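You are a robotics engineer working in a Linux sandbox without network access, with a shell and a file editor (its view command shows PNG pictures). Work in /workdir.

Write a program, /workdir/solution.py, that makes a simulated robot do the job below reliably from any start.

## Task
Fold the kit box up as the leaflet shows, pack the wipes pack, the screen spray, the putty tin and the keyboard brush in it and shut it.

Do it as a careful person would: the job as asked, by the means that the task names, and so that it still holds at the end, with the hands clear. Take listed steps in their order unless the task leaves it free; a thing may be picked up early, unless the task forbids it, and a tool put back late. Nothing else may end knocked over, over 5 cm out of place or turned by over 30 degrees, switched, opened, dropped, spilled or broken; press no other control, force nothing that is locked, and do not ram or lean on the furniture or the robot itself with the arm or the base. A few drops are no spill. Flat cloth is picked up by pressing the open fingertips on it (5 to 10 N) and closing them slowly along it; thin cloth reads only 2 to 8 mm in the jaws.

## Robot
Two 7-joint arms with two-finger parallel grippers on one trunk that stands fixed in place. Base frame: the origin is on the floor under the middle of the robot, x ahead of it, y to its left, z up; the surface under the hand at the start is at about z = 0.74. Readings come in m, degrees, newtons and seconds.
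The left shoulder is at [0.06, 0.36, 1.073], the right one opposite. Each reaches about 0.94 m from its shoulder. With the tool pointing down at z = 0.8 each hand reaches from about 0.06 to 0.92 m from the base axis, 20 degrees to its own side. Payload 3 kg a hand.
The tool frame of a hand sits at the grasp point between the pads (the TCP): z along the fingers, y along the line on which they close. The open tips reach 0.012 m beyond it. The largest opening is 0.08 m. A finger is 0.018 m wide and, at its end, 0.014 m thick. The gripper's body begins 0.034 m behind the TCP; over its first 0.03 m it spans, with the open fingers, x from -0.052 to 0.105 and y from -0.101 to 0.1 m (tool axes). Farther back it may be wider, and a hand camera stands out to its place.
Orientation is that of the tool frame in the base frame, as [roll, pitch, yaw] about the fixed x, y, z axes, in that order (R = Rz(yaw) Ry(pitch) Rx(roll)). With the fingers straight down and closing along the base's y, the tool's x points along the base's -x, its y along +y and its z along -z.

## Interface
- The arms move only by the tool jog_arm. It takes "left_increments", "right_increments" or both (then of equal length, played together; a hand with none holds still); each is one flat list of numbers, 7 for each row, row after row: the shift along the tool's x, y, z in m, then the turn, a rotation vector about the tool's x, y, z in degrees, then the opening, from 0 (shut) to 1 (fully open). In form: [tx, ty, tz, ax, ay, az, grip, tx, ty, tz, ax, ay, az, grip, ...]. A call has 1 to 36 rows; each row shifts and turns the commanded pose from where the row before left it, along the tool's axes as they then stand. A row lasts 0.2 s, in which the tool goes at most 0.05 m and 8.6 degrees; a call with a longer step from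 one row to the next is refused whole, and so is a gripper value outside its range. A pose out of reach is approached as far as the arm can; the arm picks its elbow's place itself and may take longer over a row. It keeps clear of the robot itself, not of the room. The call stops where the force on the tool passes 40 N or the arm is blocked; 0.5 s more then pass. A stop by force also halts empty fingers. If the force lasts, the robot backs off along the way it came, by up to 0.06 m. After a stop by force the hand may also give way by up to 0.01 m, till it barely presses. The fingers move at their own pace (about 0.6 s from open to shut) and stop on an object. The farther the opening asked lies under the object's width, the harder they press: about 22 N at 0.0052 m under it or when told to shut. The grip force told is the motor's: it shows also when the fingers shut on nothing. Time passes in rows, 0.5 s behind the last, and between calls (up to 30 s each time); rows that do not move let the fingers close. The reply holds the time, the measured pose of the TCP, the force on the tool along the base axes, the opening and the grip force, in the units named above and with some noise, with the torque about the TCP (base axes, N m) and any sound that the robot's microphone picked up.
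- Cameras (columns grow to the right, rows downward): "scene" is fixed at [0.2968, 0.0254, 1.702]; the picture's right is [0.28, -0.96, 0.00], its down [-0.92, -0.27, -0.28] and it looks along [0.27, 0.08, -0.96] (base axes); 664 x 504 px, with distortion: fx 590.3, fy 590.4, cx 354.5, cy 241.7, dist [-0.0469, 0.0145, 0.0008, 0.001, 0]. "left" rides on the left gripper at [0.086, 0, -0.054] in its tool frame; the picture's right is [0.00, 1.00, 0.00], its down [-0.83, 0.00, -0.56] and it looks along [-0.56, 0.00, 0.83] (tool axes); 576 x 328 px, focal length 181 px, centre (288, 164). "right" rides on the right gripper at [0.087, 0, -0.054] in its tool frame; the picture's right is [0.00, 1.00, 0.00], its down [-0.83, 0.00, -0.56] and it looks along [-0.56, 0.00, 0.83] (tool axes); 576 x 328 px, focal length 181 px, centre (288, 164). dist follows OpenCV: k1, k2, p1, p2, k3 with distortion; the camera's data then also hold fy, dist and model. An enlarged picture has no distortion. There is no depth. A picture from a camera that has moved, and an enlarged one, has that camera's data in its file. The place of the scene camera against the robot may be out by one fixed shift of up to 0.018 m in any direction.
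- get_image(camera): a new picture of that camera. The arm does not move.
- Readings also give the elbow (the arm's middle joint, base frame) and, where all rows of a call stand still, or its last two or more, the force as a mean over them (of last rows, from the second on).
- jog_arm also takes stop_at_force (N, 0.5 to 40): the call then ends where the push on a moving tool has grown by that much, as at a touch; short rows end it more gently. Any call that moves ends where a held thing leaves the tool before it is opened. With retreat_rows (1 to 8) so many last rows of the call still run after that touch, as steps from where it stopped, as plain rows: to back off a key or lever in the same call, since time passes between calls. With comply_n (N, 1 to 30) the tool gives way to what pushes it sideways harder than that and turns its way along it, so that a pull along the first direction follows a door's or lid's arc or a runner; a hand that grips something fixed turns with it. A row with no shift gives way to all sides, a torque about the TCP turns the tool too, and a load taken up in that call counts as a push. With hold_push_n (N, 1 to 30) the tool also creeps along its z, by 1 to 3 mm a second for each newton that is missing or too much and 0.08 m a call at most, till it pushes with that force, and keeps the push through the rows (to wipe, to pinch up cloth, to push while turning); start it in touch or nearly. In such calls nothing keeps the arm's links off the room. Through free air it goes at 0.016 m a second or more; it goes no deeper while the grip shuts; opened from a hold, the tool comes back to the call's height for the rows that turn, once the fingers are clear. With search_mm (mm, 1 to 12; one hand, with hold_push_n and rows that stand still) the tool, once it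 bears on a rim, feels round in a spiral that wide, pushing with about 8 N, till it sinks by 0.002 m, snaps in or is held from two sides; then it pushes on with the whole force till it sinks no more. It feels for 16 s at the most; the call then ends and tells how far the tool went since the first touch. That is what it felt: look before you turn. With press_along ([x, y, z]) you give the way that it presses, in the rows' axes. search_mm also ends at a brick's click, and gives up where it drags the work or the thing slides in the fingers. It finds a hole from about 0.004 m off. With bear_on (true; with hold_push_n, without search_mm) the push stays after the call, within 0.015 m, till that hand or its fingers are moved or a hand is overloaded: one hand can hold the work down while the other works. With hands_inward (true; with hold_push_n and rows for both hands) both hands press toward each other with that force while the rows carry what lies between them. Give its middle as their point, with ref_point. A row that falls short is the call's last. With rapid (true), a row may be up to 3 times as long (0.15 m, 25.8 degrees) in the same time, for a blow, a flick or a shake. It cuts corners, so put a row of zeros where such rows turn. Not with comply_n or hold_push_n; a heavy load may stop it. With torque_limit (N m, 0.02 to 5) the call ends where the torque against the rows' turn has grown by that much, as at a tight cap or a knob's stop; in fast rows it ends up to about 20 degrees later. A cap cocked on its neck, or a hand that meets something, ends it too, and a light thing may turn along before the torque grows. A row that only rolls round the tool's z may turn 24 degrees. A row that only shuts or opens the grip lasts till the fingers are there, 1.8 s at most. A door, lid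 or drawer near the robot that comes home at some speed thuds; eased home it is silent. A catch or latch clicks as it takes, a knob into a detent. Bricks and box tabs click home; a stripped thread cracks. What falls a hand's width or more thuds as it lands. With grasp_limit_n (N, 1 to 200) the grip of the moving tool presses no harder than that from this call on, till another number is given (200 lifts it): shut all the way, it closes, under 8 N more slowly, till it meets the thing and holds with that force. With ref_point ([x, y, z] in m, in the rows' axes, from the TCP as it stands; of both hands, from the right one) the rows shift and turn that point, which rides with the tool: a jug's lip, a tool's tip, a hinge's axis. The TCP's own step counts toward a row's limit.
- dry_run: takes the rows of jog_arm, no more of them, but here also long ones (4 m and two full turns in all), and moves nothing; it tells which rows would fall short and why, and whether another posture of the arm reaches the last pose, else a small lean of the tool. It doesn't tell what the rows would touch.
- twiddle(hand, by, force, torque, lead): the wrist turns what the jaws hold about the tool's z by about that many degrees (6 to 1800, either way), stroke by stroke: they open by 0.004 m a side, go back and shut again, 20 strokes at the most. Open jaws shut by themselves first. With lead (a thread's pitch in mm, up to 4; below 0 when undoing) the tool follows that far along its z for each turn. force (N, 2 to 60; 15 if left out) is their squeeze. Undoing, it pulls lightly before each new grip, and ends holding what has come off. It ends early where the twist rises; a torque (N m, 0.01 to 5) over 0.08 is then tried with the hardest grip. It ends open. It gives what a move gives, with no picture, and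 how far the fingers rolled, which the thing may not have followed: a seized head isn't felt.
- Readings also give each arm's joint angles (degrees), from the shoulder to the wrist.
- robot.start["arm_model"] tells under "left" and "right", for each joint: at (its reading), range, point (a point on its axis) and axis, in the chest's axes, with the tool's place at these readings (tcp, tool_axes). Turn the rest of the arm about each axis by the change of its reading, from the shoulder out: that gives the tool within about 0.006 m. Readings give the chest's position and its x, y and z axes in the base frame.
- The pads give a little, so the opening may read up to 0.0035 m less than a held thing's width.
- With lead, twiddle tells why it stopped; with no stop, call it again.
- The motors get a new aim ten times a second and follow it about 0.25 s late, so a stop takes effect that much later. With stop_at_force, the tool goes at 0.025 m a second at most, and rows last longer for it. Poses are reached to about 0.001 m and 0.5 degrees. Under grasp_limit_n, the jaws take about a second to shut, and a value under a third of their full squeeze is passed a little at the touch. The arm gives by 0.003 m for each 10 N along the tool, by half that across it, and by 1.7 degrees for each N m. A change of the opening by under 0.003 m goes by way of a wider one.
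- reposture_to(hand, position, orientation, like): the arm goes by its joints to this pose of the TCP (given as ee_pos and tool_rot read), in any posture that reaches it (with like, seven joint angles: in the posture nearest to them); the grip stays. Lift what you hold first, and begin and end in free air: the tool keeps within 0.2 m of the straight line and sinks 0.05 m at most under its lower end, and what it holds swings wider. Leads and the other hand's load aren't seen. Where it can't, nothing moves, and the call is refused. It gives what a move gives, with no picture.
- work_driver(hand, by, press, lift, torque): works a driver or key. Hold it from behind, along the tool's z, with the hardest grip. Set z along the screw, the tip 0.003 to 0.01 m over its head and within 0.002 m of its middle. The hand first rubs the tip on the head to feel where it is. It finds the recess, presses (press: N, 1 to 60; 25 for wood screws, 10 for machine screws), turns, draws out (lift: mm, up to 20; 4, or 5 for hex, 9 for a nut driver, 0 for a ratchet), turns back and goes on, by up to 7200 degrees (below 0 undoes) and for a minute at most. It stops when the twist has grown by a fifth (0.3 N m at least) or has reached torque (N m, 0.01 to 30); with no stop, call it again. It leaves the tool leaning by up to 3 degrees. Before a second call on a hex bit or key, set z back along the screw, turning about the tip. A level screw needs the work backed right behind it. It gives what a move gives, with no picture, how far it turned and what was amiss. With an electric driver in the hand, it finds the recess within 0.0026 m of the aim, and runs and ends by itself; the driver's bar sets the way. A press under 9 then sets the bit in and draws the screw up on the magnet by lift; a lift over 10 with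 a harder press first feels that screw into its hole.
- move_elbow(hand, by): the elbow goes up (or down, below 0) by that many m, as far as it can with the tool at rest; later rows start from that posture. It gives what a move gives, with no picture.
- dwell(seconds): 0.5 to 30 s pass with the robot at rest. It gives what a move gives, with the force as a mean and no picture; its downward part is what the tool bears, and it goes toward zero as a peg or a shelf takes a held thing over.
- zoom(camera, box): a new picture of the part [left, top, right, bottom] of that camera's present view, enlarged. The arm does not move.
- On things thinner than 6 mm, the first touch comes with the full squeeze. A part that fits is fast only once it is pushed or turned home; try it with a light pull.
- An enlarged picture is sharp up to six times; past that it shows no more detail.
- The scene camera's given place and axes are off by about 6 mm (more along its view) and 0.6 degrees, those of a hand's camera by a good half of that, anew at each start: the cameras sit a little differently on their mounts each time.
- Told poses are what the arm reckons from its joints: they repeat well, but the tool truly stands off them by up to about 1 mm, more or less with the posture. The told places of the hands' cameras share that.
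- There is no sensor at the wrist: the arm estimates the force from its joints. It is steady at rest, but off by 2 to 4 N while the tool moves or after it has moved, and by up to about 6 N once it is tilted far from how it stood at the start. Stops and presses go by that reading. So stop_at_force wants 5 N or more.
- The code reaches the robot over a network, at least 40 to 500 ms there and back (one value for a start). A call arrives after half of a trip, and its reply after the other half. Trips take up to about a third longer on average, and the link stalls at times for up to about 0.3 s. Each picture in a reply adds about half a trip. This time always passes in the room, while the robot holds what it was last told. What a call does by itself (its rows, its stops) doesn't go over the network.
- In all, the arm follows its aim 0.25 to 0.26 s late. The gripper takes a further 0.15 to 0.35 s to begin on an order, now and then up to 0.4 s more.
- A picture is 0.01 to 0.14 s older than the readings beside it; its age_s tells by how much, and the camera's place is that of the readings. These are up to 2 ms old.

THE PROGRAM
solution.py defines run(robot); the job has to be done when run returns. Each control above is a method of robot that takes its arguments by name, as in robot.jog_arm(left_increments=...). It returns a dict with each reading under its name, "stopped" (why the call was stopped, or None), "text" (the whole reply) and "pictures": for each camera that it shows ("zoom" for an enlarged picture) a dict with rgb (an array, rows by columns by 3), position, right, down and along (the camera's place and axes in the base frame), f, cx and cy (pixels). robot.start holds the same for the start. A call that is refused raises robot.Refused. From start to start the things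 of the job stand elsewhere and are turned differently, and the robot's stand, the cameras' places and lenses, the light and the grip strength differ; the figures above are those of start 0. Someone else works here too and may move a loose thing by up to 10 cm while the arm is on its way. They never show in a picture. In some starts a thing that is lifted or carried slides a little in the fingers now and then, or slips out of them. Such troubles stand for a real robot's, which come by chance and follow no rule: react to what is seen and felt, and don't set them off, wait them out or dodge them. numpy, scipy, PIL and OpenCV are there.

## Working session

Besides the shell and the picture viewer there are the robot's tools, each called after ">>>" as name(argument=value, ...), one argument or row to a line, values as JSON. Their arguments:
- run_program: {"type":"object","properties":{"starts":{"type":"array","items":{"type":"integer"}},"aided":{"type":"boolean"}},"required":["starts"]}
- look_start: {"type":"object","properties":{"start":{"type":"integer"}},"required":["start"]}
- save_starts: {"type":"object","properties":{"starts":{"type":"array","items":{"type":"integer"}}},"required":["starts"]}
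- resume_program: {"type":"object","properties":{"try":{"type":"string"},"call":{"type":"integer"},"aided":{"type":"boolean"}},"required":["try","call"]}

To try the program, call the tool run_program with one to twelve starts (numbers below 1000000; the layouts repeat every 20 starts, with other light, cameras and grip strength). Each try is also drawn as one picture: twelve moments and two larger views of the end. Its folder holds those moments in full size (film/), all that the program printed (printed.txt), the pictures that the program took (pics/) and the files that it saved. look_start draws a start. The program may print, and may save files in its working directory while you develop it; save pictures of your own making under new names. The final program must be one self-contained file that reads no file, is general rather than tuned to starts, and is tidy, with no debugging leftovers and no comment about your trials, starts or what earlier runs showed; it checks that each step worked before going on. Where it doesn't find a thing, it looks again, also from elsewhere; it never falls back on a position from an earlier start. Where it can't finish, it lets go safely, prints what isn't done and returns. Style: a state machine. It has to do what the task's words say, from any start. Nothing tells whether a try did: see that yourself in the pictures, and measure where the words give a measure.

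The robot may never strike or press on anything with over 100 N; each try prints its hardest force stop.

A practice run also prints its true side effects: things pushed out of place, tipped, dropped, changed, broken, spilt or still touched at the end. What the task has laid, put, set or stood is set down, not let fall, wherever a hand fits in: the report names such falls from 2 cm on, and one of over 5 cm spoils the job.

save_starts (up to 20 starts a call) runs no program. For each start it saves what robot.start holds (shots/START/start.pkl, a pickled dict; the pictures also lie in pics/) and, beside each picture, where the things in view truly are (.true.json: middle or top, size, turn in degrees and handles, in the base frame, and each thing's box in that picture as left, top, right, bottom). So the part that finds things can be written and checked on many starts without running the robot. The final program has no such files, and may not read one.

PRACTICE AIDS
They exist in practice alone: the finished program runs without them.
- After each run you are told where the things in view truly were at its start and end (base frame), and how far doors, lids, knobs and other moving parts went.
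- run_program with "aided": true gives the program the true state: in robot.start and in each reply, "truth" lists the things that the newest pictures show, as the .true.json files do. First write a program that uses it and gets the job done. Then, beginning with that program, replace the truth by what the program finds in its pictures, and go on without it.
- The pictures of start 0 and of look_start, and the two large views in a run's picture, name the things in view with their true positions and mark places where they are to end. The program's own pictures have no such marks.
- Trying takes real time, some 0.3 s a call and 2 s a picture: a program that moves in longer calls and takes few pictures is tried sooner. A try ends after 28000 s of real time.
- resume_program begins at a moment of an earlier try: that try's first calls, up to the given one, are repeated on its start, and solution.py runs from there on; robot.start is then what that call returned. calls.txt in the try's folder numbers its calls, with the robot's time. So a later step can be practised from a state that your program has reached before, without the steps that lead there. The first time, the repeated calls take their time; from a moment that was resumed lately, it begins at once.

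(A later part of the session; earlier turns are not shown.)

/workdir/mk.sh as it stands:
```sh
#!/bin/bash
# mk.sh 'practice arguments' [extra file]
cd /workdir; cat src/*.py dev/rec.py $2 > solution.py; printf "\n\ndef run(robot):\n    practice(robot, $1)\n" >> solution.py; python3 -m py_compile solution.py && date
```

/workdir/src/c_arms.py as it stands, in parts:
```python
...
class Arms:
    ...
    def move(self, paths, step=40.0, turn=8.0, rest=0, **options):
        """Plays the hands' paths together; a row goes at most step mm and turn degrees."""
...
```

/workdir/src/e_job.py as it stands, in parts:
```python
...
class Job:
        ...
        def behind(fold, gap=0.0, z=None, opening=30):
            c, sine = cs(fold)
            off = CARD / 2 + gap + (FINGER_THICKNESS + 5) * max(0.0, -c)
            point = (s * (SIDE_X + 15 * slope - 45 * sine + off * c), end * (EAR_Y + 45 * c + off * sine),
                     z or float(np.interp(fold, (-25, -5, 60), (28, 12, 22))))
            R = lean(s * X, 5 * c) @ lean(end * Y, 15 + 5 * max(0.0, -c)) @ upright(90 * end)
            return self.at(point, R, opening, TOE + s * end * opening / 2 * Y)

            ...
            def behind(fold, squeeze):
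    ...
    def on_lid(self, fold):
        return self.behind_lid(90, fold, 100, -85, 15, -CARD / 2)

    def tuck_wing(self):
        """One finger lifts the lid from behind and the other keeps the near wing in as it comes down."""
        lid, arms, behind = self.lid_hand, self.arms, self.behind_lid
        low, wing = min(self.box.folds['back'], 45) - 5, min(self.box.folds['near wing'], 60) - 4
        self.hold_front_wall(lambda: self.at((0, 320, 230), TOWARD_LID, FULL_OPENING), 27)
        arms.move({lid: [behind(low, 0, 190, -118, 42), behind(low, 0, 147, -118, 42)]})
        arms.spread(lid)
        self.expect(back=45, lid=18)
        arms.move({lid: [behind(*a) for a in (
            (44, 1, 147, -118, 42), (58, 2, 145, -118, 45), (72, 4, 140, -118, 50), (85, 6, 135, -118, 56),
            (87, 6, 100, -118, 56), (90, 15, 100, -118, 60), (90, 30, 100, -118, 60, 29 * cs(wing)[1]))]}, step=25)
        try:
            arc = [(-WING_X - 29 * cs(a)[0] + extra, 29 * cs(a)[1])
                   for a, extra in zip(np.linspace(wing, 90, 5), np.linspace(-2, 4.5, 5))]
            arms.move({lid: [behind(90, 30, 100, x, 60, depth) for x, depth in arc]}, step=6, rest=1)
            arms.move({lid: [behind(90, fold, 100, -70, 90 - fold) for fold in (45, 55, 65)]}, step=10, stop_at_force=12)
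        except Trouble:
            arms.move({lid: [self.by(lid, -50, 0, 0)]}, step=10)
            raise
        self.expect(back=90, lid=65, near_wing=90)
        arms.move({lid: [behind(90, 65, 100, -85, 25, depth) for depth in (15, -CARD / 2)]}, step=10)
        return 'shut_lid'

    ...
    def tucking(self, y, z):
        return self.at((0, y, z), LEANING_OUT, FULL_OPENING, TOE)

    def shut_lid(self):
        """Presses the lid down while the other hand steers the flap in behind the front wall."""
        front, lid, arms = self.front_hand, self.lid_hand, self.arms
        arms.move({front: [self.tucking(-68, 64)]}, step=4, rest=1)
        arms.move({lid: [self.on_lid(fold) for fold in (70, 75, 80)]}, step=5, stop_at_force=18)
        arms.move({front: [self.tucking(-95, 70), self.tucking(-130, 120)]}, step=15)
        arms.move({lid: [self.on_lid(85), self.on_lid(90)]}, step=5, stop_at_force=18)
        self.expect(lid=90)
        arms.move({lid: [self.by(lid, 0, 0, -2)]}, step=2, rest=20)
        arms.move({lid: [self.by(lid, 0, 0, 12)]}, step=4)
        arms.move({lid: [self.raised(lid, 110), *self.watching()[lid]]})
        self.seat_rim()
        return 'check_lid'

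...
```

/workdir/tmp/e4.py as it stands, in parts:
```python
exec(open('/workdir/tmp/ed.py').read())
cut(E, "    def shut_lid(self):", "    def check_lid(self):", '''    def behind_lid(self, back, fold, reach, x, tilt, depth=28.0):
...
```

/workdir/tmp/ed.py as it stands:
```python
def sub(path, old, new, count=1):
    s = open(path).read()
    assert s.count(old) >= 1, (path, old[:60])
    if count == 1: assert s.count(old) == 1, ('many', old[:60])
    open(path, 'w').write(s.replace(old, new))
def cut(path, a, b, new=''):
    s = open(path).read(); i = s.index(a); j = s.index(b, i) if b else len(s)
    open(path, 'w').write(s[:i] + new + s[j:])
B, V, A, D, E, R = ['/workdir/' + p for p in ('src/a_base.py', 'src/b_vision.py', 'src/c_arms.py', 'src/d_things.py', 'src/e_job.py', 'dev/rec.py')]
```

```bash
cd /workdir && cat src/b_vision.py src/d_things.py
```

```text
# ------------------------------------------------------------------------------------ vision

def sample(image, uv):
    uv = uv.astype(np.float32)
    return cv2.remap(image, uv[..., 0], uv[..., 1], cv2.INTER_LINEAR)


class Camera:
    """What is known of one camera beyond its data sheet: its mounting error and its white."""

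    def __init__(self, shift_sigma, turn_sigma):
        self.sigma = vec(shift_sigma, shift_sigma, 2 * shift_sigma, *[turn_sigma] * 3)
        self.mount = np.zeros(6)
        self.white = None


class View:
    """A picture with its camera's place."""

    def __init__(self, picture, camera, robot_parts=()):
        self.camera = camera
        self.told = (np.array(picture['position']) * 1000,
                     np.column_stack([picture[axis] for axis in ('right', 'down', 'along')]))
        self.focal = vec(picture['f'], picture.get('fy') or picture['f'])
        self.centre = vec(picture['cx'], picture['cy']) - 0.5
        self.dist = picture.get('dist')
        self.raw = cv2.GaussianBlur(picture['rgb'].astype(np.float32), (0, 0), 0.7)
        self.shape = self.raw.shape[:2]
        self.free = self.mask_robot(robot_parts)
        if camera.white is None:
            camera.white = self.guess_white()
        self.balance()

    def guess_white(self):
        """The colour of the table: that of the bright pixels which are least tinged."""
        pixels = self.raw[::3, ::3].reshape(-1, 3) + 1
        pixels = pixels[pixels.min(1) > np.percentile(pixels.min(1), 85)]
        tinge = pixels[:, 0] / pixels[:, 2]
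        white = np.median(pixels[tinge <= np.percentile(tinge, 60)], axis=0)
        return white / white[1]

    def balance(self):
        """Derives the measures of how much each pixel looks like card."""
        self.rgb = self.raw / self.camera.white.astype(np.float32)
        r, g, b = np.moveaxis(self.rgb + 4, 2, 0)
        self.brown, self.green = r - g, g
        red, yellow = np.log(r / g), np.log(g / b)
        card = np.minimum((red - 0.085) / 0.03, (yellow - 0.11) / 0.05)
        card = np.minimum(card, np.minimum((0.42 - red) / 0.05, (0.8 - yellow) / 0.1))
        self.card = np.clip(card, -1, 1) * self.free * np.clip((g - 15) / 15, 0, 1)

    def place(self, mount=None):
        mount = self.camera.mount if mount is None else mount
        p, R = self.told
        return p + R @ mount[:3], R @ from_rotvec(mount[3:])

    def project(self, points, place=None):
        p, R = place or self.place()
        local = (points - p) @ R
        xy = local[..., :2] / np.maximum(local[..., 2:], 10)
        if self.dist is not None:
            k1, k2, p1, p2, k3 = self.dist
            xy = np.clip(xy, -1.5, 1.5)
            x, y = xy[..., 0], xy[..., 1]
            r2 = x * x + y * y
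            radial = 1 + r2 * (k1 + r2 * (k2 + r2 * k3))
            xy = np.stack([x * radial + 2 * p1 * x * y + p2 * (r2 + 2 * x * x),
                           y * radial + p1 * (r2 + 2 * y * y) + 2 * p2 * x * y], -1)
        return xy * self.focal + self.centre

    def ground(self, uv, height):
        """The point at this height over the table that a pixel shows, and the pixels per mm there."""
        p, R = self.place()
        ray = ((uv - self.centre) / self.focal) @ R[:, :2].T + R[:, 2]
        depth = (TABLE + height - p[2]) / np.minimum(ray[..., 2], -0.05)
        return p + depth[..., None] * ray, self.focal[0] / np.maximum(depth, 10)

    def leave_out_wood(self, table):
        """Masks the bench to the right of the table, whose wood has the colour of card."""
        points, _ = self.ground(np.dstack(np.indices(self.shape)[::-1]), 0)
        kept = (points[..., 1] > table.right - 4) | (points[..., 0] < table.near - 20)
        self.free, self.card = self.free * kept, self.card * kept

    def silhouette(self, solids):
        """Mask of the pixels that these convex solids cover."""
        mask, place = np.zeros(self.shape, np.uint8), self.place()
        for corners in solids:
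            if ((corners - place[0]) @ place[1][:, 2]).max() > 15:
                uv = np.clip(self.project(corners, place), -4000, 4000)
                cv2.fillConvexPoly(mask, cv2.convexHull((uv * 8).astype(np.int32)), 1, shift=3)
        return mask

    def mask_robot(self, parts):
        """1 where the robot does not hide the room."""
        p, R = self.place()
        cube = np.array([(x, y, z) for x in (-1, 1) for y in (-1, 1) for z in (-0.4, 0.4)]) @ R.T
        solids = []
        for a, b, radius in parts:
            centres = np.linspace(a, b, 6)
            centres = centres[(centres - p) @ R[:, 2] > radius + 10]
            if len(centres):
                solids.append((centres[[0, -1], None] + cube * radius).reshape(-1, 3))
        return 1 - self.silhouette(solids).astype(np.float32)

    def overlap(self, box):
        """How well the box's outline covers the card in the picture."""
        return float((self.card * self.silhouette(box.solids())).sum())

    def edge_matches(self, box, reach):
        """Pairs points on the box's outline with the card's edge, within reach mm of them."""
        place, placed, outline = self.place(), box.placements(), self.silhouette(box.solids())
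        steps, matches = np.linspace(-1, 1, 25), {}
        for name, (points, directions) in RIMS.items():
            R, p = placed[name]
            room = points @ R.T + p
            bottom, top = self.project(room, place), self.project(room + CARD * R[:, 2], place)
            normal = (self.project(room + directions @ R.T, place) - bottom)[:, ::-1] * (1, -1)
            normal /= np.linalg.norm(normal, axis=1, keepdims=True) + 1e-9
            middle = self.project(SLABS[name].mean(0) @ R.T + p, place)
            normal *= np.sign((((bottom + top) / 2 - middle) * normal).sum(1))[:, None]
            upper = ((top - bottom) * normal).sum(1) > 0
            uv = np.where(upper[:, None], top, bottom)
            depth = (room - place[0]) @ place[1][:, 2]
            scale = self.focal[0] / np.maximum(depth, 30)
            span = np.maximum(reach * scale, 3.0)
            line = uv[:, None] + normal[:, None] * (span[:, None] * steps)[..., None]
            covered = sample(outline, line)
            usable = ((depth > 30) & (covered[:, -4:].max(1) == 0) & (covered[:, :4].min(1) == 1)
                      & (sample(self.free, line).min(1) > 0.99))
            brown, card, green = (sample(image, line) for image in (self.brown, self.card, self.green))
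            lit = green[:, :3].mean(1, keepdims=True)
            dark = green[:, -3:].max(1) < 0.55 * lit[:, 0]
            brown = np.where(dark[:, None], np.minimum(green, lit), brown)
            drop = brown[:, :-4] - brown[:, 4:]
            peak = drop.argmax(1)
            weight = np.maximum(drop - 0.5 * drop.max(1, keepdims=True), 0)
            weight *= abs(np.arange(drop.shape[1]) - peak[:, None]) <= 6
            offset = (weight * steps[2:-2]).sum(1) / (weight.sum(1) + 1e-9) * span
            found = usable & (card[:, :3].mean(1) > 0.3) & (dark | (card[:, -3:].mean(1) < 0.1))
            if usable.any():
                matches[name] = Match((points + np.outer(upper, CARD * Z))[found], normal[found],
                                      ((uv * normal).sum(1) + offset)[found], scale[found], usable.sum())
        return matches

    def from_above(self, image, xs, ys, height=0.0):
        """An image of this view laid flat on a level plane; rows run along x, columns along y."""
        grid = np.stack([*np.meshgrid(xs, ys, indexing='ij'), np.full((len(xs), len(ys)), TABLE + height)], -1)
        p, R = self.place()
        ahead = (grid - p) @ R[:, 2] > 20
        return sample(image, np.where(ahead[..., None], self.project(grid), -10))


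Match = namedtuple('Match', 'points normals targets scales sought')
Fit = namedtuple('Fit', 'box share count')


def fit_box(views, box, spreads, reaches=(8, 4, 2.5), cameras=()):
    """Fits the values named in spreads (each with its prior spread), and these cameras' mounts."""
    names = list(spreads)
    prior = vec(*[box.value(n) for n in names], *[0] * (6 * len(cameras)))
    sigma = np.concatenate([list(spreads.values())] + [camera.sigma for camera in cameras])
    state = np.concatenate([prior[:len(names)]] + [camera.mount for camera in cameras])

    def misses(values):
        placed = box.changed(dict(zip(names, values))).placements()
        mounts = dict(zip(cameras, values[len(names):].reshape(-1, 6)))
        result = []
        for view, matches in zip(views, found):
            room = np.concatenate([m.points @ placed[n][0].T + placed[n][1] for n, m in matches.items()])
            normals, targets, scales = (np.concatenate([m[i] for m in matches.values()]) for i in (1, 2, 3))
            uv = view.project(room, view.place(mounts.get(view.camera)))
            result.append(((uv * normals).sum(1) - targets) / np.minimum(scales, 1.5))
        return np.concatenate(result)

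    for reach in reaches:
        found = [view.edge_matches(box, reach) for view in views]
        views, found = [v for v, m in zip(views, found) if m], [m for m in found if m]
        if not views or len(misses(state)) < 20:
            return Fit(box, 0.0, 0)

        def residuals(values):
            miss = misses(values)
            return np.r_[miss / (1 + (miss / (reach / 4)) ** 2) ** 0.35, (values - prior) / sigma]

        state = least_squares(residuals, state, x_scale=sigma, max_nfev=12).x
        box = box.changed(dict(zip(names, state)))
        for camera, mount in zip(cameras, state[len(names):].reshape(-1, 6)):
            camera.mount = mount
    count = int((abs(misses(state)) < 1.5).sum())
    return Fit(box, count / sum(m.sought for matches in found for m in matches.values()), count)


def scan_fold(views, box, name, angles):
    """The angle of one crease that best explains the views; among equals, the expected one."""
    angles = np.array(angles, float)
    scores = np.array([cover(views, box.changed({name: a})) for a in angles])
    return float(angles[np.argmax(scores - 0.5 * abs(angles - box.folds[name]))])


def search_box(view, folds, hand=None, cell=4.0):
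    """Finds the box anywhere on the table by matching its footprint with the card in view."""
    xs, ys = np.arange(50, 1150, cell), np.arange(-700, 700, cell)
    card = view.from_above(view.card, xs, ys)
    size, best = int(380 / cell), (-np.inf,)
    for yaw in range(-90, 90, 4):
        for sign in (hand,) if hand else (1, -1):
            inside = np.zeros((2 * size + 1,) * 2, np.uint8)
            for corners in Box(0, 0, yaw, sign, folds).solids():
                cv2.fillConvexPoly(inside, cv2.convexHull(np.int32(np.round(corners[:, 1::-1] / cell) + size)), 1)
            border = cv2.dilate(inside, np.ones((11, 11), np.uint8)) - inside
            score = cv2.filter2D(card, -1, inside - np.float32(2.5) * border, borderType=cv2.BORDER_CONSTANT)
            i, j = np.unravel_index(score.argmax(), score.shape)
            best = max(best, (score[i, j], xs[i], ys[j], yaw, sign))
    return Box(*best[1:], folds)


def cover(views, box):
    """How well the box's outline covers the card in these views."""
    return sum(view.overlap(box) for view in views)


def climb(views, box, creases=()):
    """Shifts and turns the box, and folds these creases, step by step till it covers the most card."""
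    best = cover(views, box)
    for size in (24, 12, 6, 3):
        for _ in range(8):
            c, s = cs(box.yaw)
            swing = math.radians(size / 4) * 80 * box.hand
            steps = [(size * c, size * s, 0), (-size * s, size * c, 0), (swing * c, swing * s, size / 4)]
            trials = [box.changed({'x': box.x + k * x, 'y': box.y + k * y, 'yaw': box.yaw + k * yaw})
                      for x, y, yaw in steps for k in (1, -1)]
            trials += [box.changed({name: max(0, box.folds[name] + k * size / 2)}) for name in creases for k in (1, -1)]
            scores = [cover(views, trial) for trial in trials]
            if max(scores) <= best:
                break
            best, box = max(scores), trials[int(np.argmax(scores))]
    return box


# --------------------------------------------------------------------- the table and the things

Table = namedtuple('Table', 'near right left')
Kind = namedtuple('Kind', 'hue hue_range saturation size body trim slot')
Spot = namedtuple('Spot', 'p R on_edge', defaults=(False,))
Sighting = namedtuple('Sighting', 'spot miss scale facing', defaults=(0 * X,))
Grasp = namedtuple('Grasp', 'hand pose shift tight')
Needs = namedtuple('Needs', 'yaw supported zones front_reach lid_reach')
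GRIP_HEIGHT = 7.0
COMPASS = np.array([cs(a) for a in range(0, 360, 10)])
UP_AND_DOWN = COMPASS[abs(COMPASS[:, 0]) < 0.2]


def rounded(length, width, height, radius, bevel=0.0, x=0.0, y=0.0):
    """The corners of a block with rounded upright edges and bevelled level ones, standing on (x, y)."""
    return np.array([(x + (radius - inset) * c + np.sign(c) * (length / 2 - radius),
                      y + (radius - inset) * s + np.sign(s) * (width / 2 - radius), z)
                     for z, inset in ((0, bevel), (bevel, 0), (height - bevel, 0), (height, bevel))
                     for c, s in map(cs, np.arange(11.25, 360, 22.5))])


# In packing order. Each has its length along x; body is its coloured part and trim the rest.
THINGS = {
    'keyboard brush': Kind(5, 11, 0.45, (60, 32, 18), rounded(60, 18, 18, 3, 2, y=-7),
                           rounded(54, 12, 14, 1, y=10), (38, -29)),
    'putty tin': Kind(47, 7, 0.62, (44, 44, 21), rounded(44, 44, 21, 22, 1), None, (45, 30)),
    'screen spray': Kind(212, 10, 0.4, (83, 30, 20), rounded(62, 30, 20, 7, 4, x=-10.5),
                         np.array([(x, 8 * c, 10 + 8 * s) for x in (21, 41.5) for c, s in COMPASS[::3]]), (-27, 37)),
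    'wipes pack': Kind(115, 28, 0.3, (70, 46, 20), rounded(70, 46, 20, 4, 3), None, (-33, -22)),
}


def shape(name, on_edge):
    """A thing's kind as it lies flat, or as it stands on one of its long edges."""
    kind = THINGS[name]
    if not on_edge:
        return kind
    length, width, height = kind.size
    return kind._replace(size=(length, height, width), trim=None,
                         body=(kind.body - height / 2 * Z) @ rot(X, 90).T + width / 2 * Z)


def find_table(views, box, cell=4.0):
    """The rectangle round the box that holds the most white and the least else."""
    xs, ys = np.arange(120, box.x + 130, cell), np.arange(box.y - 600, box.y + 600, cell)
    white = 0
    for view in views:
        high, low = view.rgb.max(2), view.rgb.min(2)
        plain = (low > 0.8 * high) & (low > 0.35 * np.percentile(low, 95))
        seen = view.free * (1 - cv2.dilate(view.silhouette(box.solids()), np.ones((5, 5), np.uint8)))
        white = white + view.from_above(np.float32(np.where(plain, 1, -1) * seen), xs, ys)
    sums = (np.clip(white, -1, 1) - 0.05)[::-1].cumsum(0)[::-1].cumsum(1)
    half = len(ys) // 2
    i = (sums[:, half:].max(1) - sums[:, :half].min(1)).argmax()
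    right, left = sums[i, :half].argmin(), half + sums[i, half:].argmax()
    return Table(xs[i] - cell / 2, ys[right] + cell / 2, ys[left] + cell / 2)


def patch(view, kind, height, wanted):
    """The hull of the largest patch of a thing's colour at a wanted place, and that place."""
    hue, saturation, value = np.moveaxis(cv2.cvtColor(view.rgb, cv2.COLOR_RGB2HSV), 2, 0)
    tinged = (abs(wrap(hue - kind.hue)) < kind.hue_range) & (saturation > 0.6 * kind.saturation) & (value > 20)
    count, labels, _, centres = cv2.connectedComponentsWithStats(cv2.dilate(np.uint8(tinged), np.ones((5, 5), np.uint8)))
    sizes = np.bincount(labels[tinged & (saturation > kind.saturation)], minlength=count)
    for label in np.argsort(-sizes)[:6]:
        point, scale = view.ground(centres[label], height)
        if sizes[label] > max(15, 80 * scale ** 2) and wanted(point):
            return cv2.convexHull(np.int32(np.argwhere(tinged & (labels == label))[:, ::-1]))[:, 0], point
    return None, None


def fit_thing(view, kind, hull, guess, sigma, compass=COMPASS):
    """Shifts and turns a thing, each way about as far as sigma allows, till its outline is the hull."""
    reach, place = (hull @ compass.T).max(0) + 0.5, view.place()
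    scale = view.focal[0] / max((guess.p - place[0]) @ place[1][:, 2], 30)

    def spot(change):
        return guess._replace(p=guess.p + guess.R @ (sigma * change)[:3], R=guess.R @ from_rotvec((sigma * change)[3:]))

    def misses(change):
        p, R, _ = spot(change)
        return ((view.project(p + kind.body @ R.T, place) @ compass.T).max(0) - reach) / scale

    change = least_squares(lambda c: np.r_[misses(c), c], np.zeros(6), loss='soft_l1', max_nfev=30).x
    return Sighting(spot(change), float(np.sqrt(np.mean(misses(change) ** 2))), scale)


def turned_round(kind, spot):
    """The other way round that a thing can lie with its body in the same place."""
    return spot._replace(p=spot.p + spot.R @ (kind.body.mean(0) * (2, 2, 0)), R=spot.R @ rot(Z, 180))


def trim_contrast(view, kind, spot, scale):
    """How clearly four fifths of the outline of a thing's trim show, or NaN if it is out of sight."""
    outline = cv2.convexHull(np.float32(view.project(spot.p + kind.trim @ spot.R.T)))[:, 0]
    points, directions = rim_samples(outline, 0.5)
    normals = directions[:, 1::-1] * (1, -1) * (1.5 + 2 * scale)
    lines = points[:, None, :2] + normals[:, None] * np.linspace(-1, 1, 9)[:, None]
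    body = cv2.dilate(view.silhouette([spot.p + kind.body @ spot.R.T]), np.ones((3, 3), np.uint8))
    shown = sample(view.free * (1 - body), lines).min(1) > 0.99
    if shown.mean() < 0.15:
        return math.nan
    light = sample(np.log(view.rgb.sum(2) + 30), lines[shown])
    return np.percentile(abs(light[:, 2:] - light[:, :-2]).max(1), 20)


def sight(view, name, wanted, floor=0.0):
    """Where a thing rests, floor mm over the table, if the view shows it at a wanted place."""
    kind = THINGS[name]
    hull, point = patch(view, kind, floor + kind.size[2] / 2, wanted)
    if hull is None:
        return None

    def fit(on_edge):
        form = shape(name, on_edge)
        guesses = [Spot(vec(*(point - R @ form.body.mean(0))[:2], TABLE + floor), R, on_edge)
                   for R in (rot(Z, a) for a in (0, 60, 120))]
        return min((fit_thing(view, form, hull, guess, vec(30, 30, 0, 0, 0, 60)) for guess in guesses),
                   key=lambda s: s.miss)

    best = fit(False)
    if best.miss > 2 and (standing := fit(True)).miss < min(0.45 * best.miss, 2):
        return standing
    if kind.trim is None or best.miss > 3:
        return best
    this, other = (trim_contrast(view, kind, spot, best.scale) + 0.01
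                   for spot in (best.spot, turned_round(kind, best.spot)))
    return best._replace(facing=np.nan_to_num(math.log(this / other)) * best.spot.R[:, 0])


def blend(name, sightings, facing):
    """The best sighting's spot, turned to face this way, at the mean place of those that agree with it."""
    sightings = [s for s in sightings if s.spot.on_edge] or sightings
    spots = [s.spot if s.spot.R[:, 0] @ facing >= 0 else turned_round(shape(name, s.spot.on_edge), s.spot)
             for s in sightings]
    weights, places = np.array([s.scale / (s.miss + 1) for s in sightings]), np.array([spot.p for spot in spots])
    weights *= np.linalg.norm(places - places[weights.argmax()], axis=1) < 13
    return spots[weights.argmax()]._replace(p=np.average(places, 0, weights))


def bulk(name, spot):
    """The corners of a whole thing where it lies."""
    length, width, height = shape(name, spot.on_edge).size
    return spot.p + rounded(length, width, height, width / 2 if length == width else 3) @ spot.R.T


class Relief:
    """How high the solids on the table reach, seen from above, and what comes close to them."""

    CELL, MARGINS = 2.0, (0, 2, 4, 6, 9)

    def __init__(self, solids):
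        heights = np.zeros((600, 800), np.float32)
        for corners in solids:
            for share in np.linspace(0, 1, 6):
                top = np.interp(share, (0, 1), (corners[:, 2].min(), corners[:, 2].max()))
                self.draw(heights, corners, top, top - np.ptp(corners[:, 2]) / 5)
        discs = (cv2.getStructuringElement(cv2.MORPH_ELLIPSE, (2 * r + 1,) * 2) for r in self.MARGINS)
        self.widened = [cv2.dilate(heights, disc) for disc in discs]

    def cells(self, points):
        return np.int32(np.round(points[..., 1::-1] / self.CELL)) + (400, 0)

    def draw(self, heights, corners, top, level):
        """Raises to top the cells under that part of a solid which lies over a level."""
        high, low = corners[corners[:, 2] >= level], corners[corners[:, 2] < level]
        shares = (high[:, None, 2] - level) / (high[:, None, 2] - low[:, 2])
        cuts = (high[:, None] + shares[..., None] * (low - high[:, None])).reshape(-1, 3)
        mask = np.zeros(heights.shape, np.uint8)
        cv2.fillConvexPoly(mask, cv2.convexHull(self.cells(np.r_[high, cuts])), 1)
        np.maximum(heights, mask * np.float32(top - TABLE), out=heights)

    def crowding(self, points):
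        """0 for points that are well clear; the closer they come, the more."""
        column, row = np.clip(self.cells(points), 0, (799, 599)).T
        return sum(weight * np.clip((heights[row, column] + TABLE - points[:, 2]).max() / 4, 0, 1)
                   for weight, heights in zip((60, 20, 8, 3, 1), self.widened))


def underside(opening):
    """Points on the fingers and on the lower faces of the hand, in tool axes."""
    fingers = [(x, s * (opening / 2 + out), z) for x in (-9, 0, 9) for s in (1, -1)
               for out, z in ((0, 12), (7, 12), (FINGER_THICKNESS, 12), (FINGER_THICKNESS + 4, 0))]
    body = [(x, y, -34) for x in (-28, 28) for y in range(-100, 101, 20)]
    camera = [(x, y, -38) for x in (50, 75, 105) for y in (-20, 0, 20)] + [(-57, y, -43) for y in (-15, 15)]
    return np.array(fingers, float), np.array(body + camera, float)


def choose_grasp(name, spot, hands, relief):
    """The grasp of a thing that keeps best clear of its neighbours and of the leaflet behind them.

    The open jaws may stand off the thing's middle; they then come to it while they close.
    """
    length, width, _ = shape(name, spot.on_edge).size
    heading = math.degrees(math.atan2(spot.R[1, 0], spot.R[0, 0]))
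    options = []
    for rank, hand in enumerate(hands):
        side = 1 if hand == 'left' else -1
        for turn in range(-120, 50, 15) if length == width else [wrap(side * heading + 42, 180) - 42]:
            R = upright(180 + side * turn)
            for opening in (width + 7, width + 14, min(width + 28, 78), 78):
                fingers, body = underside(opening)
                room = (opening - width) / 2 - 3.5
                for shift in (0, -room, room):
                    p = spot.p + (GRIP_HEIGHT + 12) * Z + shift * R[:, 1]
                    beyond = (p + body @ R.T)[:, 0].max() - spot.p[0]
                    low, high = (relief.crowding(p + points @ R.T) for points in (fingers, body))
                    cost = (2 * low + high + max(0, beyond - 80) / 2 + 6 / (room - abs(shift) + 1)
                            + abs(shift) / 20 + 8 * rank + abs(turn + 15) / 50)
                    options.append((cost, Grasp(hand, Pose(p, R, opening), -shift * R[:, 1], low > 35 or high > 15)))
    return min(options, key=lambda option: option[0])[1]


def choose_place(box, needs, table, solids, farthest, shoulders):
    """The place on the table that best meets a step's needs, or None if the box may as well stay.

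    The supported points of the box must lie on the table and its zones (far, front and back limit)
    clear of the solids and the bench. Each reach is a point with its least and most distance from a
    shoulder. Without a wanted yaw, the box is not turned and not brought nearer.
    """
    wanted = box.yaw if needs.yaw is None else needs.yaw * box.hand

    def over(amount):
        return np.maximum(amount, 0)

    def cost(x, y, yaw):
        c, s = np.cos(np.radians(yaw)), np.sin(np.radians(yaw))

        def room(u, v):
            return x + c * u - s * v * box.hand, y + s * u + c * v * box.hand

        total = 0.02 * np.hypot(x - box.x, y - box.y) + 0.2 * (yaw - wanted) ** 2 + 3 * over(x - farthest)
        for px, py in (room(*point) for point in needs.supported):
            total += 3 * over(np.maximum.reduce([table.near - px, table.right - py, py - table.left]) + 6)
        for _, py in (room(0, end) for zone in needs.zones for end in zone[1:]):
            total += 3 * over(table.right - 25 - py)
        for shoulder, reaches in zip(shoulders, (needs.front_reach, needs.lid_reach)):
            for point, least, most in reaches:
                px, py = room(*point)
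                distance = np.hypot(px - shoulder[0], py - shoulder[1])
                total += 0.04 * (over(least - distance) ** 2 + over(distance - most) ** 2)
        for corners in solids:
            gap = np.inf
            for px, py in corners[16:32:2, :2]:
                u, v = c * (px - x) + s * (py - y), (c * (py - y) - s * (px - x)) * box.hand
                for far, front, back in needs.zones:
                    gap = np.minimum(gap, np.maximum.reduce([u - far, front - v, v - back]))
            total += 3 * over(8 - gap) + 0.1 * over(50 - gap)
        return total

    if needs.yaw is None:
        x, y, _ = box.world([(u, v, 0) for u in (0, 20, 30, 40, 50, 60) for v in range(-200, 201, 5)]).T
        grid = x, y, np.full(len(x), wanted)
    else:
        grid = np.meshgrid(np.arange(table.near + 60, 620, 6), np.arange(table.right, table.left, 8),
                           wanted + np.arange(-14.0, 15, 2))
    costs = cost(*grid)
    if cost(box.x, box.y, box.yaw) < costs.min() + 10:
        return None
    return box.changed({name: values.flat[costs.argmin()] for name, values in zip(('x', 'y', 'yaw'), grid)})
```

```bash
cd /workdir && ls runs | tail -20; cat tmp/cl.py; tail -30 runs/094*/log.txt | cut -c1-260; diff tmp/src_089/e_job.py src/e_job.py | sed -n 1,200p | grep -n "shut\|tuck" 
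```

```text
087_start4
087_start7
088_start11
088_start13
088_start8
088_start9
089_start14
089_start15
089_start16
089_start18
089_start19
090_start18
091_start20
091_start21
091_start25
091_start34
091_start38
092_start34
093_start34
094_start34
"""cl.py RUN a b : calls in the box frame"""
exec(open('/workdir/tmp/lk.py').read().split("if __name__")[0])
exec(open('/workdir/dev/rec.py').read().split('def seg_gap')[0])
R = load(sys.argv[1]); a, b = (int(sys.argv[2]), int(sys.argv[3])) if len(sys.argv) > 3 else (0, 9999)
box = [mkbox(v['box']) for v in R['snaps'].values() if v['box']][0]
first = min(v['n'] for v in R['snaps'].values()); hands = HANDS[::-box.hand]; last = None
for i, (n, kw, rep) in enumerate(R['calls'], first + 1):
    for L in R['looks']:
        if L['n'] == i: box = mkbox(L['after'])
    if 'left_ee_pos' in rep and a <= i <= b and n not in ('get_image',):
        T = {}
        for t in rep.get('truth') or []:
            if t['name'] == 'kit box': T['box'] = box.local(np.array(t['centre']) * 1000).round(); T['tilt'] = t['tilt']
            elif 'now' in t and abs(t['now']) > 0.6:
                w = t['name'].split()[2:]
                if w[0] in ('left', 'right'): w[0] = 'far' if (w[0] == 'right') == (box.hand > 0) else 'near'
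                T[''.join(x[0] for x in w) if t['name'] not in TN else TN[t['name']][:3]] = round(t['now'])
        o = f'{i} {n[:3]}{max(len(kw.get(h + "_increments", [])) for h in HANDS) // 7}'
        for h, k in zip(hands, 'FD'):
            o += f" {k}{box.local(np.array(rep[h + '_ee_pos']) * 1000)}{(np.array(rep[h + '_ft_force']) @ box.axes).round()}w{rep[h + '_width'] * 1000:.0f}"
        t = ' '.join(f'{k}={v}' for k, v in sorted(T.items()))
        print(' '.join((o + ' ' + (t if t != last else '')).replace('. ', ' ').replace('.]', ']').split()).replace('[ ', '[')); last = t
  look #386 sh0.90/368 at 503,-145,-7 err[ 0.5 -0.7] -0.1 ba=33/34 fl=97/97 fbe=92/86 fw=91 nbe=92/85 nw=43
== tuck_wing #382-395 t=641 gap 50('block', 'block') fmax 25 sw[67, 71]
== shut_lid #395-407 t=662 gap 32('block', 'block') fmax 24 sw[57, 53]
  look #410 sh0.90/337 at 504,-149,-7 err[ 0.7 -1.8] -0.3 ba=90/90 li=92/92 fl=97/98 fbe=84 nbe=84/90
== check_lid #407-410 t=664 gap 166('block', 'block') fmax 1 sw[57, 54]
10:<           'check_packing': ['back'], 'shut_lid': LID_FOLDS, 'check_lid': LID_FOLDS}
12:<            'clear_way': 'check_packing', 'check_lid': 'shut_lid'}
14:>           'check_packing': ['back'], 'tuck_wing': LID_FOLDS, 'reach_lid': LID_FOLDS, 'shut_lid': LID_FOLDS,
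198:<         return 'shut_lid'
200:<     def shut_lid(self):
```

```bash
cd /workdir && python3 tmp/cl.py 094_start34 382 410 | cut -c1-220; sed -n '/def shut_lid/,/def check_lid/p' tmp/src_089/e_job.py; python3 tmp/cl.py 089_start19 380 460 | cut -c1-220 | tail -28
```

```text
383 jog1 F[-0.3 -79.2 111.8][-1 -0 0]w30 D[0.6 212.6 192 ][-1 -0 3]w80 box=[-1 2 1] fla=97 flw=92 fro=89 fs=89 inn=92 lid=-1 nfe=90 nlw=42 ns=89 rim=87 tilt=0
384 jog12 F[0.6 -80.4 102.2][1 -0 -1]w80 D[-0.6 319.4 242.5][-0 -1 0]w80 bac=34 box=[-1 2 1] fbe=86 fla=97 fro=89 fs=89 inn=92 nbe=85 nfe=90 ns=89 rim=87 tilt=0
387 jog3 F[-0.6 -80.2 68.4][-2 -0 -1]w80 D[-1 317.9 242.4][0 -1 1]w80 bac=34 box=[-0 1 1] fbe=86 fla=97 fro=89 fs=89 inn=92 lid=-1 nbe=85 ns=89 rim=87 tilt=0
388 jog4 F[-0.6 -80.2 67.3][-2 -1 11]w80 D[-1.1 318 242.5][1 -0 -0]w80 bac=34 box=[-0 1 1] fbe=86 fla=97 fro=90 fs=89 inn=92 lid=-1 nbe=85 ns=89 rim=87 tilt=0
389 jog4 F[-0.6 -79.7 67.1][-4 -0 22]w80 D[-1.3 318.1 242.6][1 0 -0]w80
390 jog2 F[-0.6 -79.5 67.2][-3 -0 24]w80 D[-1.4 318 242.6][1 1 -1]w80
391 jog8 F[-0.5 -79.5 67.1][-2 0 24]w80 D[-81.9 266.3 106 ][-0 3 2]w80 box=[-0 1 1] fbe=86 fla=97 fro=90 fs=89 inn=92 lid=-1 nbe=85 nlw=42 ns=89 rim=88 tilt=0
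392 jog16 F[-0.3 -79.5 67.2][-3 1 24]w80 D[-83.3 41.5 132.5][-1 4 2]w80 box=[-0 1 2] fla=97 flw=92 fro=90 fs=89 inn=92 lid=30 nbe=90 nlw=42 ns=89 rim=88 tilt=0
393 jog12 F[0 -79.6 67 ][-2 -0 23]w80 D[-39.8 35.9 129.8][-7 4 0]w80 box=[1 -0 2] fla=97 flw=92 fro=90 fs=89 inn=91 lid=30 nbe=90 nlw=94 ns=89 rim=88 tilt=0
394 jog7 F[0.2 -79.7 67.1][-1 0 23]w80 D[-39.3 0 89.1][-6 2 2]w80 bac=90 box=[1 -0 1] fla=97 flw=92 fro=90 inn=91 lid=64 nbe=90 nlw=95 ns=89 rim=88 tilt=0
395 jog4 F[0.2 -79.6 67 ][-2 -1 24]w80 D[-45.7 6.9 102.8][-1 1 1]w80 bac=90 box=[1 -0 1] fla=97 flw=92 fro=90 inn=91 lid=64 nbe=90 nlw=87 ns=89 rim=88 tilt=0
396 jog5 F[-0.2 -81.9 69.2][-0 0 -2]w80 D[-45.2 6.9 102.7][-2 0 1]w80 bac=90 box=[1 -0 1] fla=97 flw=92 fro=89 inn=91 lid=64 nbe=90 nlw=87 ns=89 rim=88 tilt=0
397 jog6 F[-0.1 -82.1 69.1][1 -3 -2]w80 D[-44.3 -3.5 80.9][-1 3 7]w80 bac=90 box=[1 -2 1] fla=126 flw=92 fro=89 inn=91 lid=79 nbe=90 nlw=87 ns=89 rim=88 tilt=0
398 jog7 F[-0.5 -143.3 125.4][0 -1 -1]w80 D[-45 -3.7 80 ][-1 1 5]w80 bac=90 box=[1 -2 1] fla=98 flw=92 fro=89 inn=91 lid=80 nbe=90 nlw=88 ns=89 rim=88 tilt=0
399 jog4 F[-0.3 -143.4 125.3][0 -2 -1]w80 D[-44.4 -4.9 63.9][-1 -0 7]w80 bac=90 box=[1 -2 1] fla=98 flw=92 fro=89 inn=91 lid=91 nbe=90 nlw=88 ns=89 rim=88 tilt=0
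400 jog21 F[-0.3 -143.4 125.3][1 -2 -2]w80 D[-44.5 -4.7 62.5][-1 1 7]w80 bac=90 box=[1 -2 1] fla=98 flw=92 fro=89 inn=91 lid=92 nbe=90 nlw=88 ns=90 rim=88 tilt=0
401 jog3 F[-0.2 -143.3 125.3][0 -2 -2]w80 D[-45.3 -4.9 72.3][-0 -1 -0]w80
402 jog8 F[-0.2 -143.4 125.2][1 -1 -1]w80 D[-0.3 209.3 193 ][-0 -2 1]w80 box=[1 -2 1] fla=98 flw=92 fro=89 fs=90 inn=91 lid=92 nlw=88 ns=90 rim=88 tilt=0
403 jog7 F[-0.4 -80.6 66.1][-1 -0 -0]w80 D[0 210.3 192.5][-1 -1 1]w80 bac=90 box=[1 -2 1] fla=98 flw=92 fro=89 fs=90 inn=91 lid=92 nlw=88 ns=90 rim=88 tilt=0
404 jog4 F[-0.4 -79.9 64.7][-3 -1 12]w80 D[-0.1 209.6 192.7][-0 -1 1]w80 bac=90 box=[1 -2 1] fla=98 flw=92 fro=90 fs=90 inn=91 lid=92 nlw=88 ns=90 rim=88 tilt=0
405 jog3 F[-0.3 -79.9 64.6][-5 -1 18]w80 D[-0.2 209.6 192.8][0 -1 -0]w80
406 jog2 F[-0.3 -79.8 64.5][-6 -3 23]w80 D[-0.3 209.6 192.8][0 -1 0]w80 bac=90 box=[1 -2 1] fla=98 flw=92 fro=90 fs=90 inn=90 lid=92 nlw=88 ns=90 rim=89 tilt=0
407 jog2 F[-0.2 -80.1 75.7][-2 -1 -2]w80 D[0.2 209.6 192.5][-0 0 1]w80 bac=90 box=[1 -2 1] fla=98 flw=92 fro=89 fs=90 inn=90 lid=92 nlw=88 ns=90 rim=89 tilt=0
408 jog4 F[0.3 -69.7 192.4][-0 0 -1]w80 D[0.2 209.6 192.5][-0 -1 0]w80
    def shut_lid(self):
        """One finger lifts the lid from behind and the other tucks the near wing in as it comes down."""
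        front, lid, arms = self.front_hand, self.lid_hand, self.arms

        def behind(back, fold, reach, x, tilt, roll=21.7):
            y, z = outside(BACK_LEN, back, back + fold, reach, 1.5 - FULL_OPENING * cs(roll)[1])
            R = rot((0, *cs(back + fold)), roll) @ lean(Y, tilt) @ TOWARD_LID
            return self.at((x, BACK_Y + y, z), R, FULL_OPENING, TOE - FULL_OPENING / 2 * Y)

        def on_top(fold):
            return behind(90, fold, 100, -85, 15, 0)

        def tucking(y, z):
            return self.at((0, y, z), LEANING_OUT, FULL_OPENING, TOE)

        low = self.box.folds['back'] - 5
        self.hold_front_wall(lambda: self.at((0, 320, 230), TOWARD_LID, FULL_OPENING), 28)
        arms.move({lid: [behind(low, 0, 190, -118, 42), behind(low, 0, 147, -118, 42)]})
        arms.spread(lid)
        arms.move({lid: [behind(*a) for a in ((44, 1, 147, -118, 42), (58, 2, 145, -118, 45), (72, 4, 140, -118, 50),
                                              (85, 6, 135, -118, 56), (87, 6, 100, -118, 56),
                                              (90, 15, 100, -118, 60), (90, 30, 100, -118, 60))]}, step=25)
        arms.move({lid: [behind(90, 30, 100, -70, 60)]}, step=10, rest=1)
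        arms.move({lid: [behind(90, fold, 100, -70, 90 - fold) for fold in (45, 55, 65)]}, step=10, stop_at_force=12)
        arms.move({lid: [behind(90, 65, 100, -85, 25, roll) for roll in (12, 0)] + [on_top(70)]}, step=10)
        arms.move({front: [tucking(-80, 64), tucking(-68, 64)]}, step=4, rest=1)
        arms.move({lid: [on_top(75), on_top(80)]}, step=5, stop_at_force=18)
        arms.move({front: [tucking(-95, 70), tucking(-130, 120)]}, step=15)
        arms.move({lid: [on_top(85), on_top(90)]}, step=5, stop_at_force=18)
        arms.move({lid: [self.by(lid, 0, 0, -2)]}, step=2, rest=20)
        arms.move({lid: [self.by(lid, 0, 0, 12)]}, step=4)
        arms.move({lid: [self.raised(lid, 110), *self.watching()[lid]]})
        self.seat_rim()
        return 'check_lid'

    def check_lid(self):
```

```bash
cd /workdir && grep "==" runs/089_start19/log.txt | tail -4; python3 tmp/cl.py 089_start19 340 460 | cut -c1-220 | tail -24; grep "==\|TROUBLE" runs/091_start21/log.txt | tail -8
```

```text
== check_packing #336-339 t=571 gap 163('block', 'block') fmax 1 sw[71, 59]
== turn_to_shut #339-352 t=591 gap 68('bar', 'bar') fmax 2 sw[72, 49]
== shut_lid #352-377 t=637 gap 32('block', 'block') fmax 30 sw[52, 53]
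== check_lid #377-380 t=639 gap 165('block', 'block') fmax 1 sw[52, 55]
353 jog1 F[0.5 -80.5 112.1][0 -1 -0]w30 D[-4.9 209.9 192.5][1 0 0]w80 box=[1 0 1] fla=98 flw=92 fro=89 fs=89 inn=92 lid=-1 nbe=89 nlw=47 ns=89 rim=87 tilt=0
354 jog12 F[-0.5 -93 101 ][-1 0 -0]w79 D[-0.3 320.5 242.2][1 0 -1]w80 bac=33 box=[1 0 1] fbe=84 fla=98 fro=89 fs=89 inn=92 lid=-1 nbe=89 ns=89 rim=87 tilt=0
357 jog4 F[0.1 -92.4 62.8][-1 -1 2]w79 D[1.2 320.5 242.2][-0 -1 0]w80
358 jog4 F[-0.2 -92.4 60.5][-4 -2 11]w79 D[1 320.5 242.3][0 -1 -0]w80
359 jog4 F[-0.1 -92.4 60.3][-2 -3 24]w79 D[0.9 320.6 242.4][1 -1 -0]w80 bac=33 box=[1 0 1] fbe=84 fla=98 fro=90 fs=89 inn=92 lid=-1 nbe=89 ns=89 rim=87 tilt=0
360 jog2 F[-0.1 -92.2 60.3][-2 -3 27]w79 D[0.8 320.6 242.4][1 -2 0]w80
361 jog8 F[-0.1 -92.2 60.2][-2 -2 30]w79 D[-82.4 267 106.1][2 1 -3]w80 box=[1 0 1] fla=98 flw=92 fro=90 fs=89 inn=92 lid=-1 nbe=89 nlw=47 ns=89 rim=87 tilt=0
362 jog16 F[0.1 -92.2 59.6][-2 -2 29]w79 D[-86.1 37.1 128 ][3 2 -2]w80 bac=90 box=[1 0 2] fla=98 fro=90 fs=89 inn=92 lid=29 nbe=90 nlw=47 ns=89 rim=87 tilt=0
363 jog6 F[0.8 -92.3 59.3][-2 -1 25]w80 D[-39.1 36.8 128.2][-3 2 -0]w80 bac=90 box=[3 1 1] fla=98 flw=92 fro=90 inn=92 lid=30 nbe=90 nlw=90 ns=89 rim=87 tilt=0
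364 jog7 F[1 -92.5 59.3][-1 -1 25]w80 D[-38.9 0.6 86.5][-3 3 1]w80 bac=90 box=[3 1 1] fla=98 flw=92 fro=90 inn=92 lid=65 nbe=90 nlw=92 ns=89 rim=87 tilt=0
365 jog6 F[1 -92.4 59.3][-2 -1 25]w80 D[-45.3 2.9 95.1][3 0 1]w80 bac=90 box=[3 1 1] fla=98 flw=92 fro=90 inn=92 lid=70 nbe=90 nlw=87 ns=89 rim=87 tilt=0
366 jog9 F[0.4 -81.6 69.1][-1 -1 0]w80 D[-45.1 2.3 94.7][1 0 -1]w80 bac=90 box=[3 1 1] fla=107 flw=92 fro=89 inn=92 lid=70 nbe=90 nlw=87 ns=89 rim=87 tilt=0
367 jog4 F[0.3 -82.1 68.9][-1 -2 -1]w79 D[-44.7 -2.3 78.6][1 2 3]w80 bac=90 box=[4 1 1] fla=120 flw=92 fro=89 inn=92 lid=80 nbe=90 nlw=88 ns=89 rim=87 tilt=0
368 jog7 F[-0 -143.3 125.3][-2 0 -1]w79 D[-45.1 -2.4 77.6][1 0 2]w80 bac=90 box=[4 1 1] fla=98 flw=92 fro=89 inn=92 lid=81 nbe=90 nlw=88 ns=89 rim=87 tilt=0
369 jog4 F[-0.1 -143.3 125.3][-1 0 -1]w79 D[-44.8 -4 62 ][-1 2 6]w80 bac=90 box=[4 0 1] fla=98 flw=92 fro=89 inn=92 lid=92 nbe=90 nlw=88 ns=89 rim=87 tilt=0
370 jog21 F[-0.2 -143.2 125.4][-1 -0 -1]w79 D[-44.7 -4.2 61.5][-1 3 10]w80 bac=90 box=[4 0 1] fla=98 flw=92 fro=89 inn=92 lid=92 nbe=90 nlw=88 ns=90 rim=87 tilt=0
371 jog3 F[-0.1 -143.3 125.3][-1 -1 -1]w79 D[-44.8 -4.2 70.7][2 1 -1]w80
372 jog8 F[-0 -143.2 125.2][-2 1 0]w79 D[-0.1 208.7 192.8][1 -1 -0]w80 bac=90 box=[4 0 1] fla=98 flw=92 fro=89 fs=90 inn=92 lid=92 nlw=88 ns=90 rim=87 tilt=0
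373 jog7 F[0.2 -80.8 65.7][-1 -1 0]w79 D[0 209.3 192.6][1 0 -2]w80
374 jog4 F[0.4 -79.8 64.6][-2 -3 13]w79 D[-0.2 209.4 192.7][2 -1 -2]w80 bac=90 box=[4 0 1] fla=98 flw=92 fro=90 fs=90 inn=92 lid=92 nlw=88 ns=90 rim=87 tilt=0
375 jog3 F[0.4 -79.8 64.5][-2 -3 19]w79 D[-0.3 209.4 192.8][3 -1 -2]w80 bac=90 box=[4 0 1] fla=98 flw=92 fro=90 fs=90 inn=92 lid=92 nlw=88 ns=90 rim=88 tilt=0
376 jog2 F[0.5 -79.8 64.4][-3 -3 22]w79 D[-0.4 209.4 192.8][2 -1 -2]w80 bac=90 box=[4 0 1] fla=98 flw=92 fro=90 fs=90 inn=91 lid=92 nlw=88 ns=90 rim=88 tilt=0
377 jog2 F[0.4 -80.5 75.5][0 -1 0]w79 D[0 209.4 192.6][1 -0 -2]w80 bac=90 box=[4 0 1] fla=98 flw=92 fro=89 fs=90 inn=91 lid=92 nlw=88 ns=90 rim=89 tilt=0
378 jog4 F[0 -70.3 192.2][0 -1 0]w79 D[0.1 209.1 192.6][0 -0 -1]w80
TROUBLE shut_lid a move ended early: stopped in row 3 (left hand): the force on the tool changed by as much as was asked; the commanded pose now lies on the row's line, as far along as the tool got
== shut_lid #398-410 t=677 gap 99('fB', 'bar') fmax 29 sw[74, 64]
== take_stock #412-420 t=694 gap 164('block', 'block') fmax 2 sw[53, 47]
TROUBLE shut_lid a move ended early: stopped in row 3 (left hand): the force on the tool changed by as much as was asked; the commanded pose now lies on the row's line, as far along as the tool got
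== shut_lid #420-435 t=718 gap 99('fB', 'bar') fmax 26 sw[59, 57]
== take_stock #437-440 t=725 gap 170('block', 'block') fmax 1 sw[47, 44]
TROUBLE shut_lid a move ended early: stopped in row 4 (left hand): the force on the tool changed by as much as was asked; the commanded pose now lies on the row's line, as far along as the tool got
== shut_lid #440-452 t=747 gap 96('fB', 'bar') fmax 33 sw[66, 54]
```

```bash
cd /workdir && python3 - <<'EOF'
exec(open('/workdir/tmp/ed.py').read())
sub(E, "np.linspace(-2, 4.5, 5))]", "np.linspace(-2, 3.5, 5))]")
sub(E, "[behind(90, fold, 100, -70, 90 - fold) for fold in (45, 55, 65)]", "[behind(90, fold, 100, -71, 90 - fold) for fold in (45, 55, 65)]")
sub(E, """        arms.move({front: [self.tucking(-68, 64)]}, step=4, rest=1)
        arms.move({lid: [self.on_lid(fold) for fold in (70, 75, 80)]}, step=5, stop_at_force=18)
""", """        arms.move({lid: [self.on_lid(70)]}, step=5, stop_at_force=18)
        arms.move({front: [self.tucking(-69, 64)]}, step=4, rest=1)
        arms.move({lid: [self.on_lid(75), self.on_lid(80)]}, step=5, stop_at_force=18)
""")
EOF
./mk.sh "resume='091_start21', state='shut_lid', then='tuck_wing', tries=3"
```

```text
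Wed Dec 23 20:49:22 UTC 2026
```

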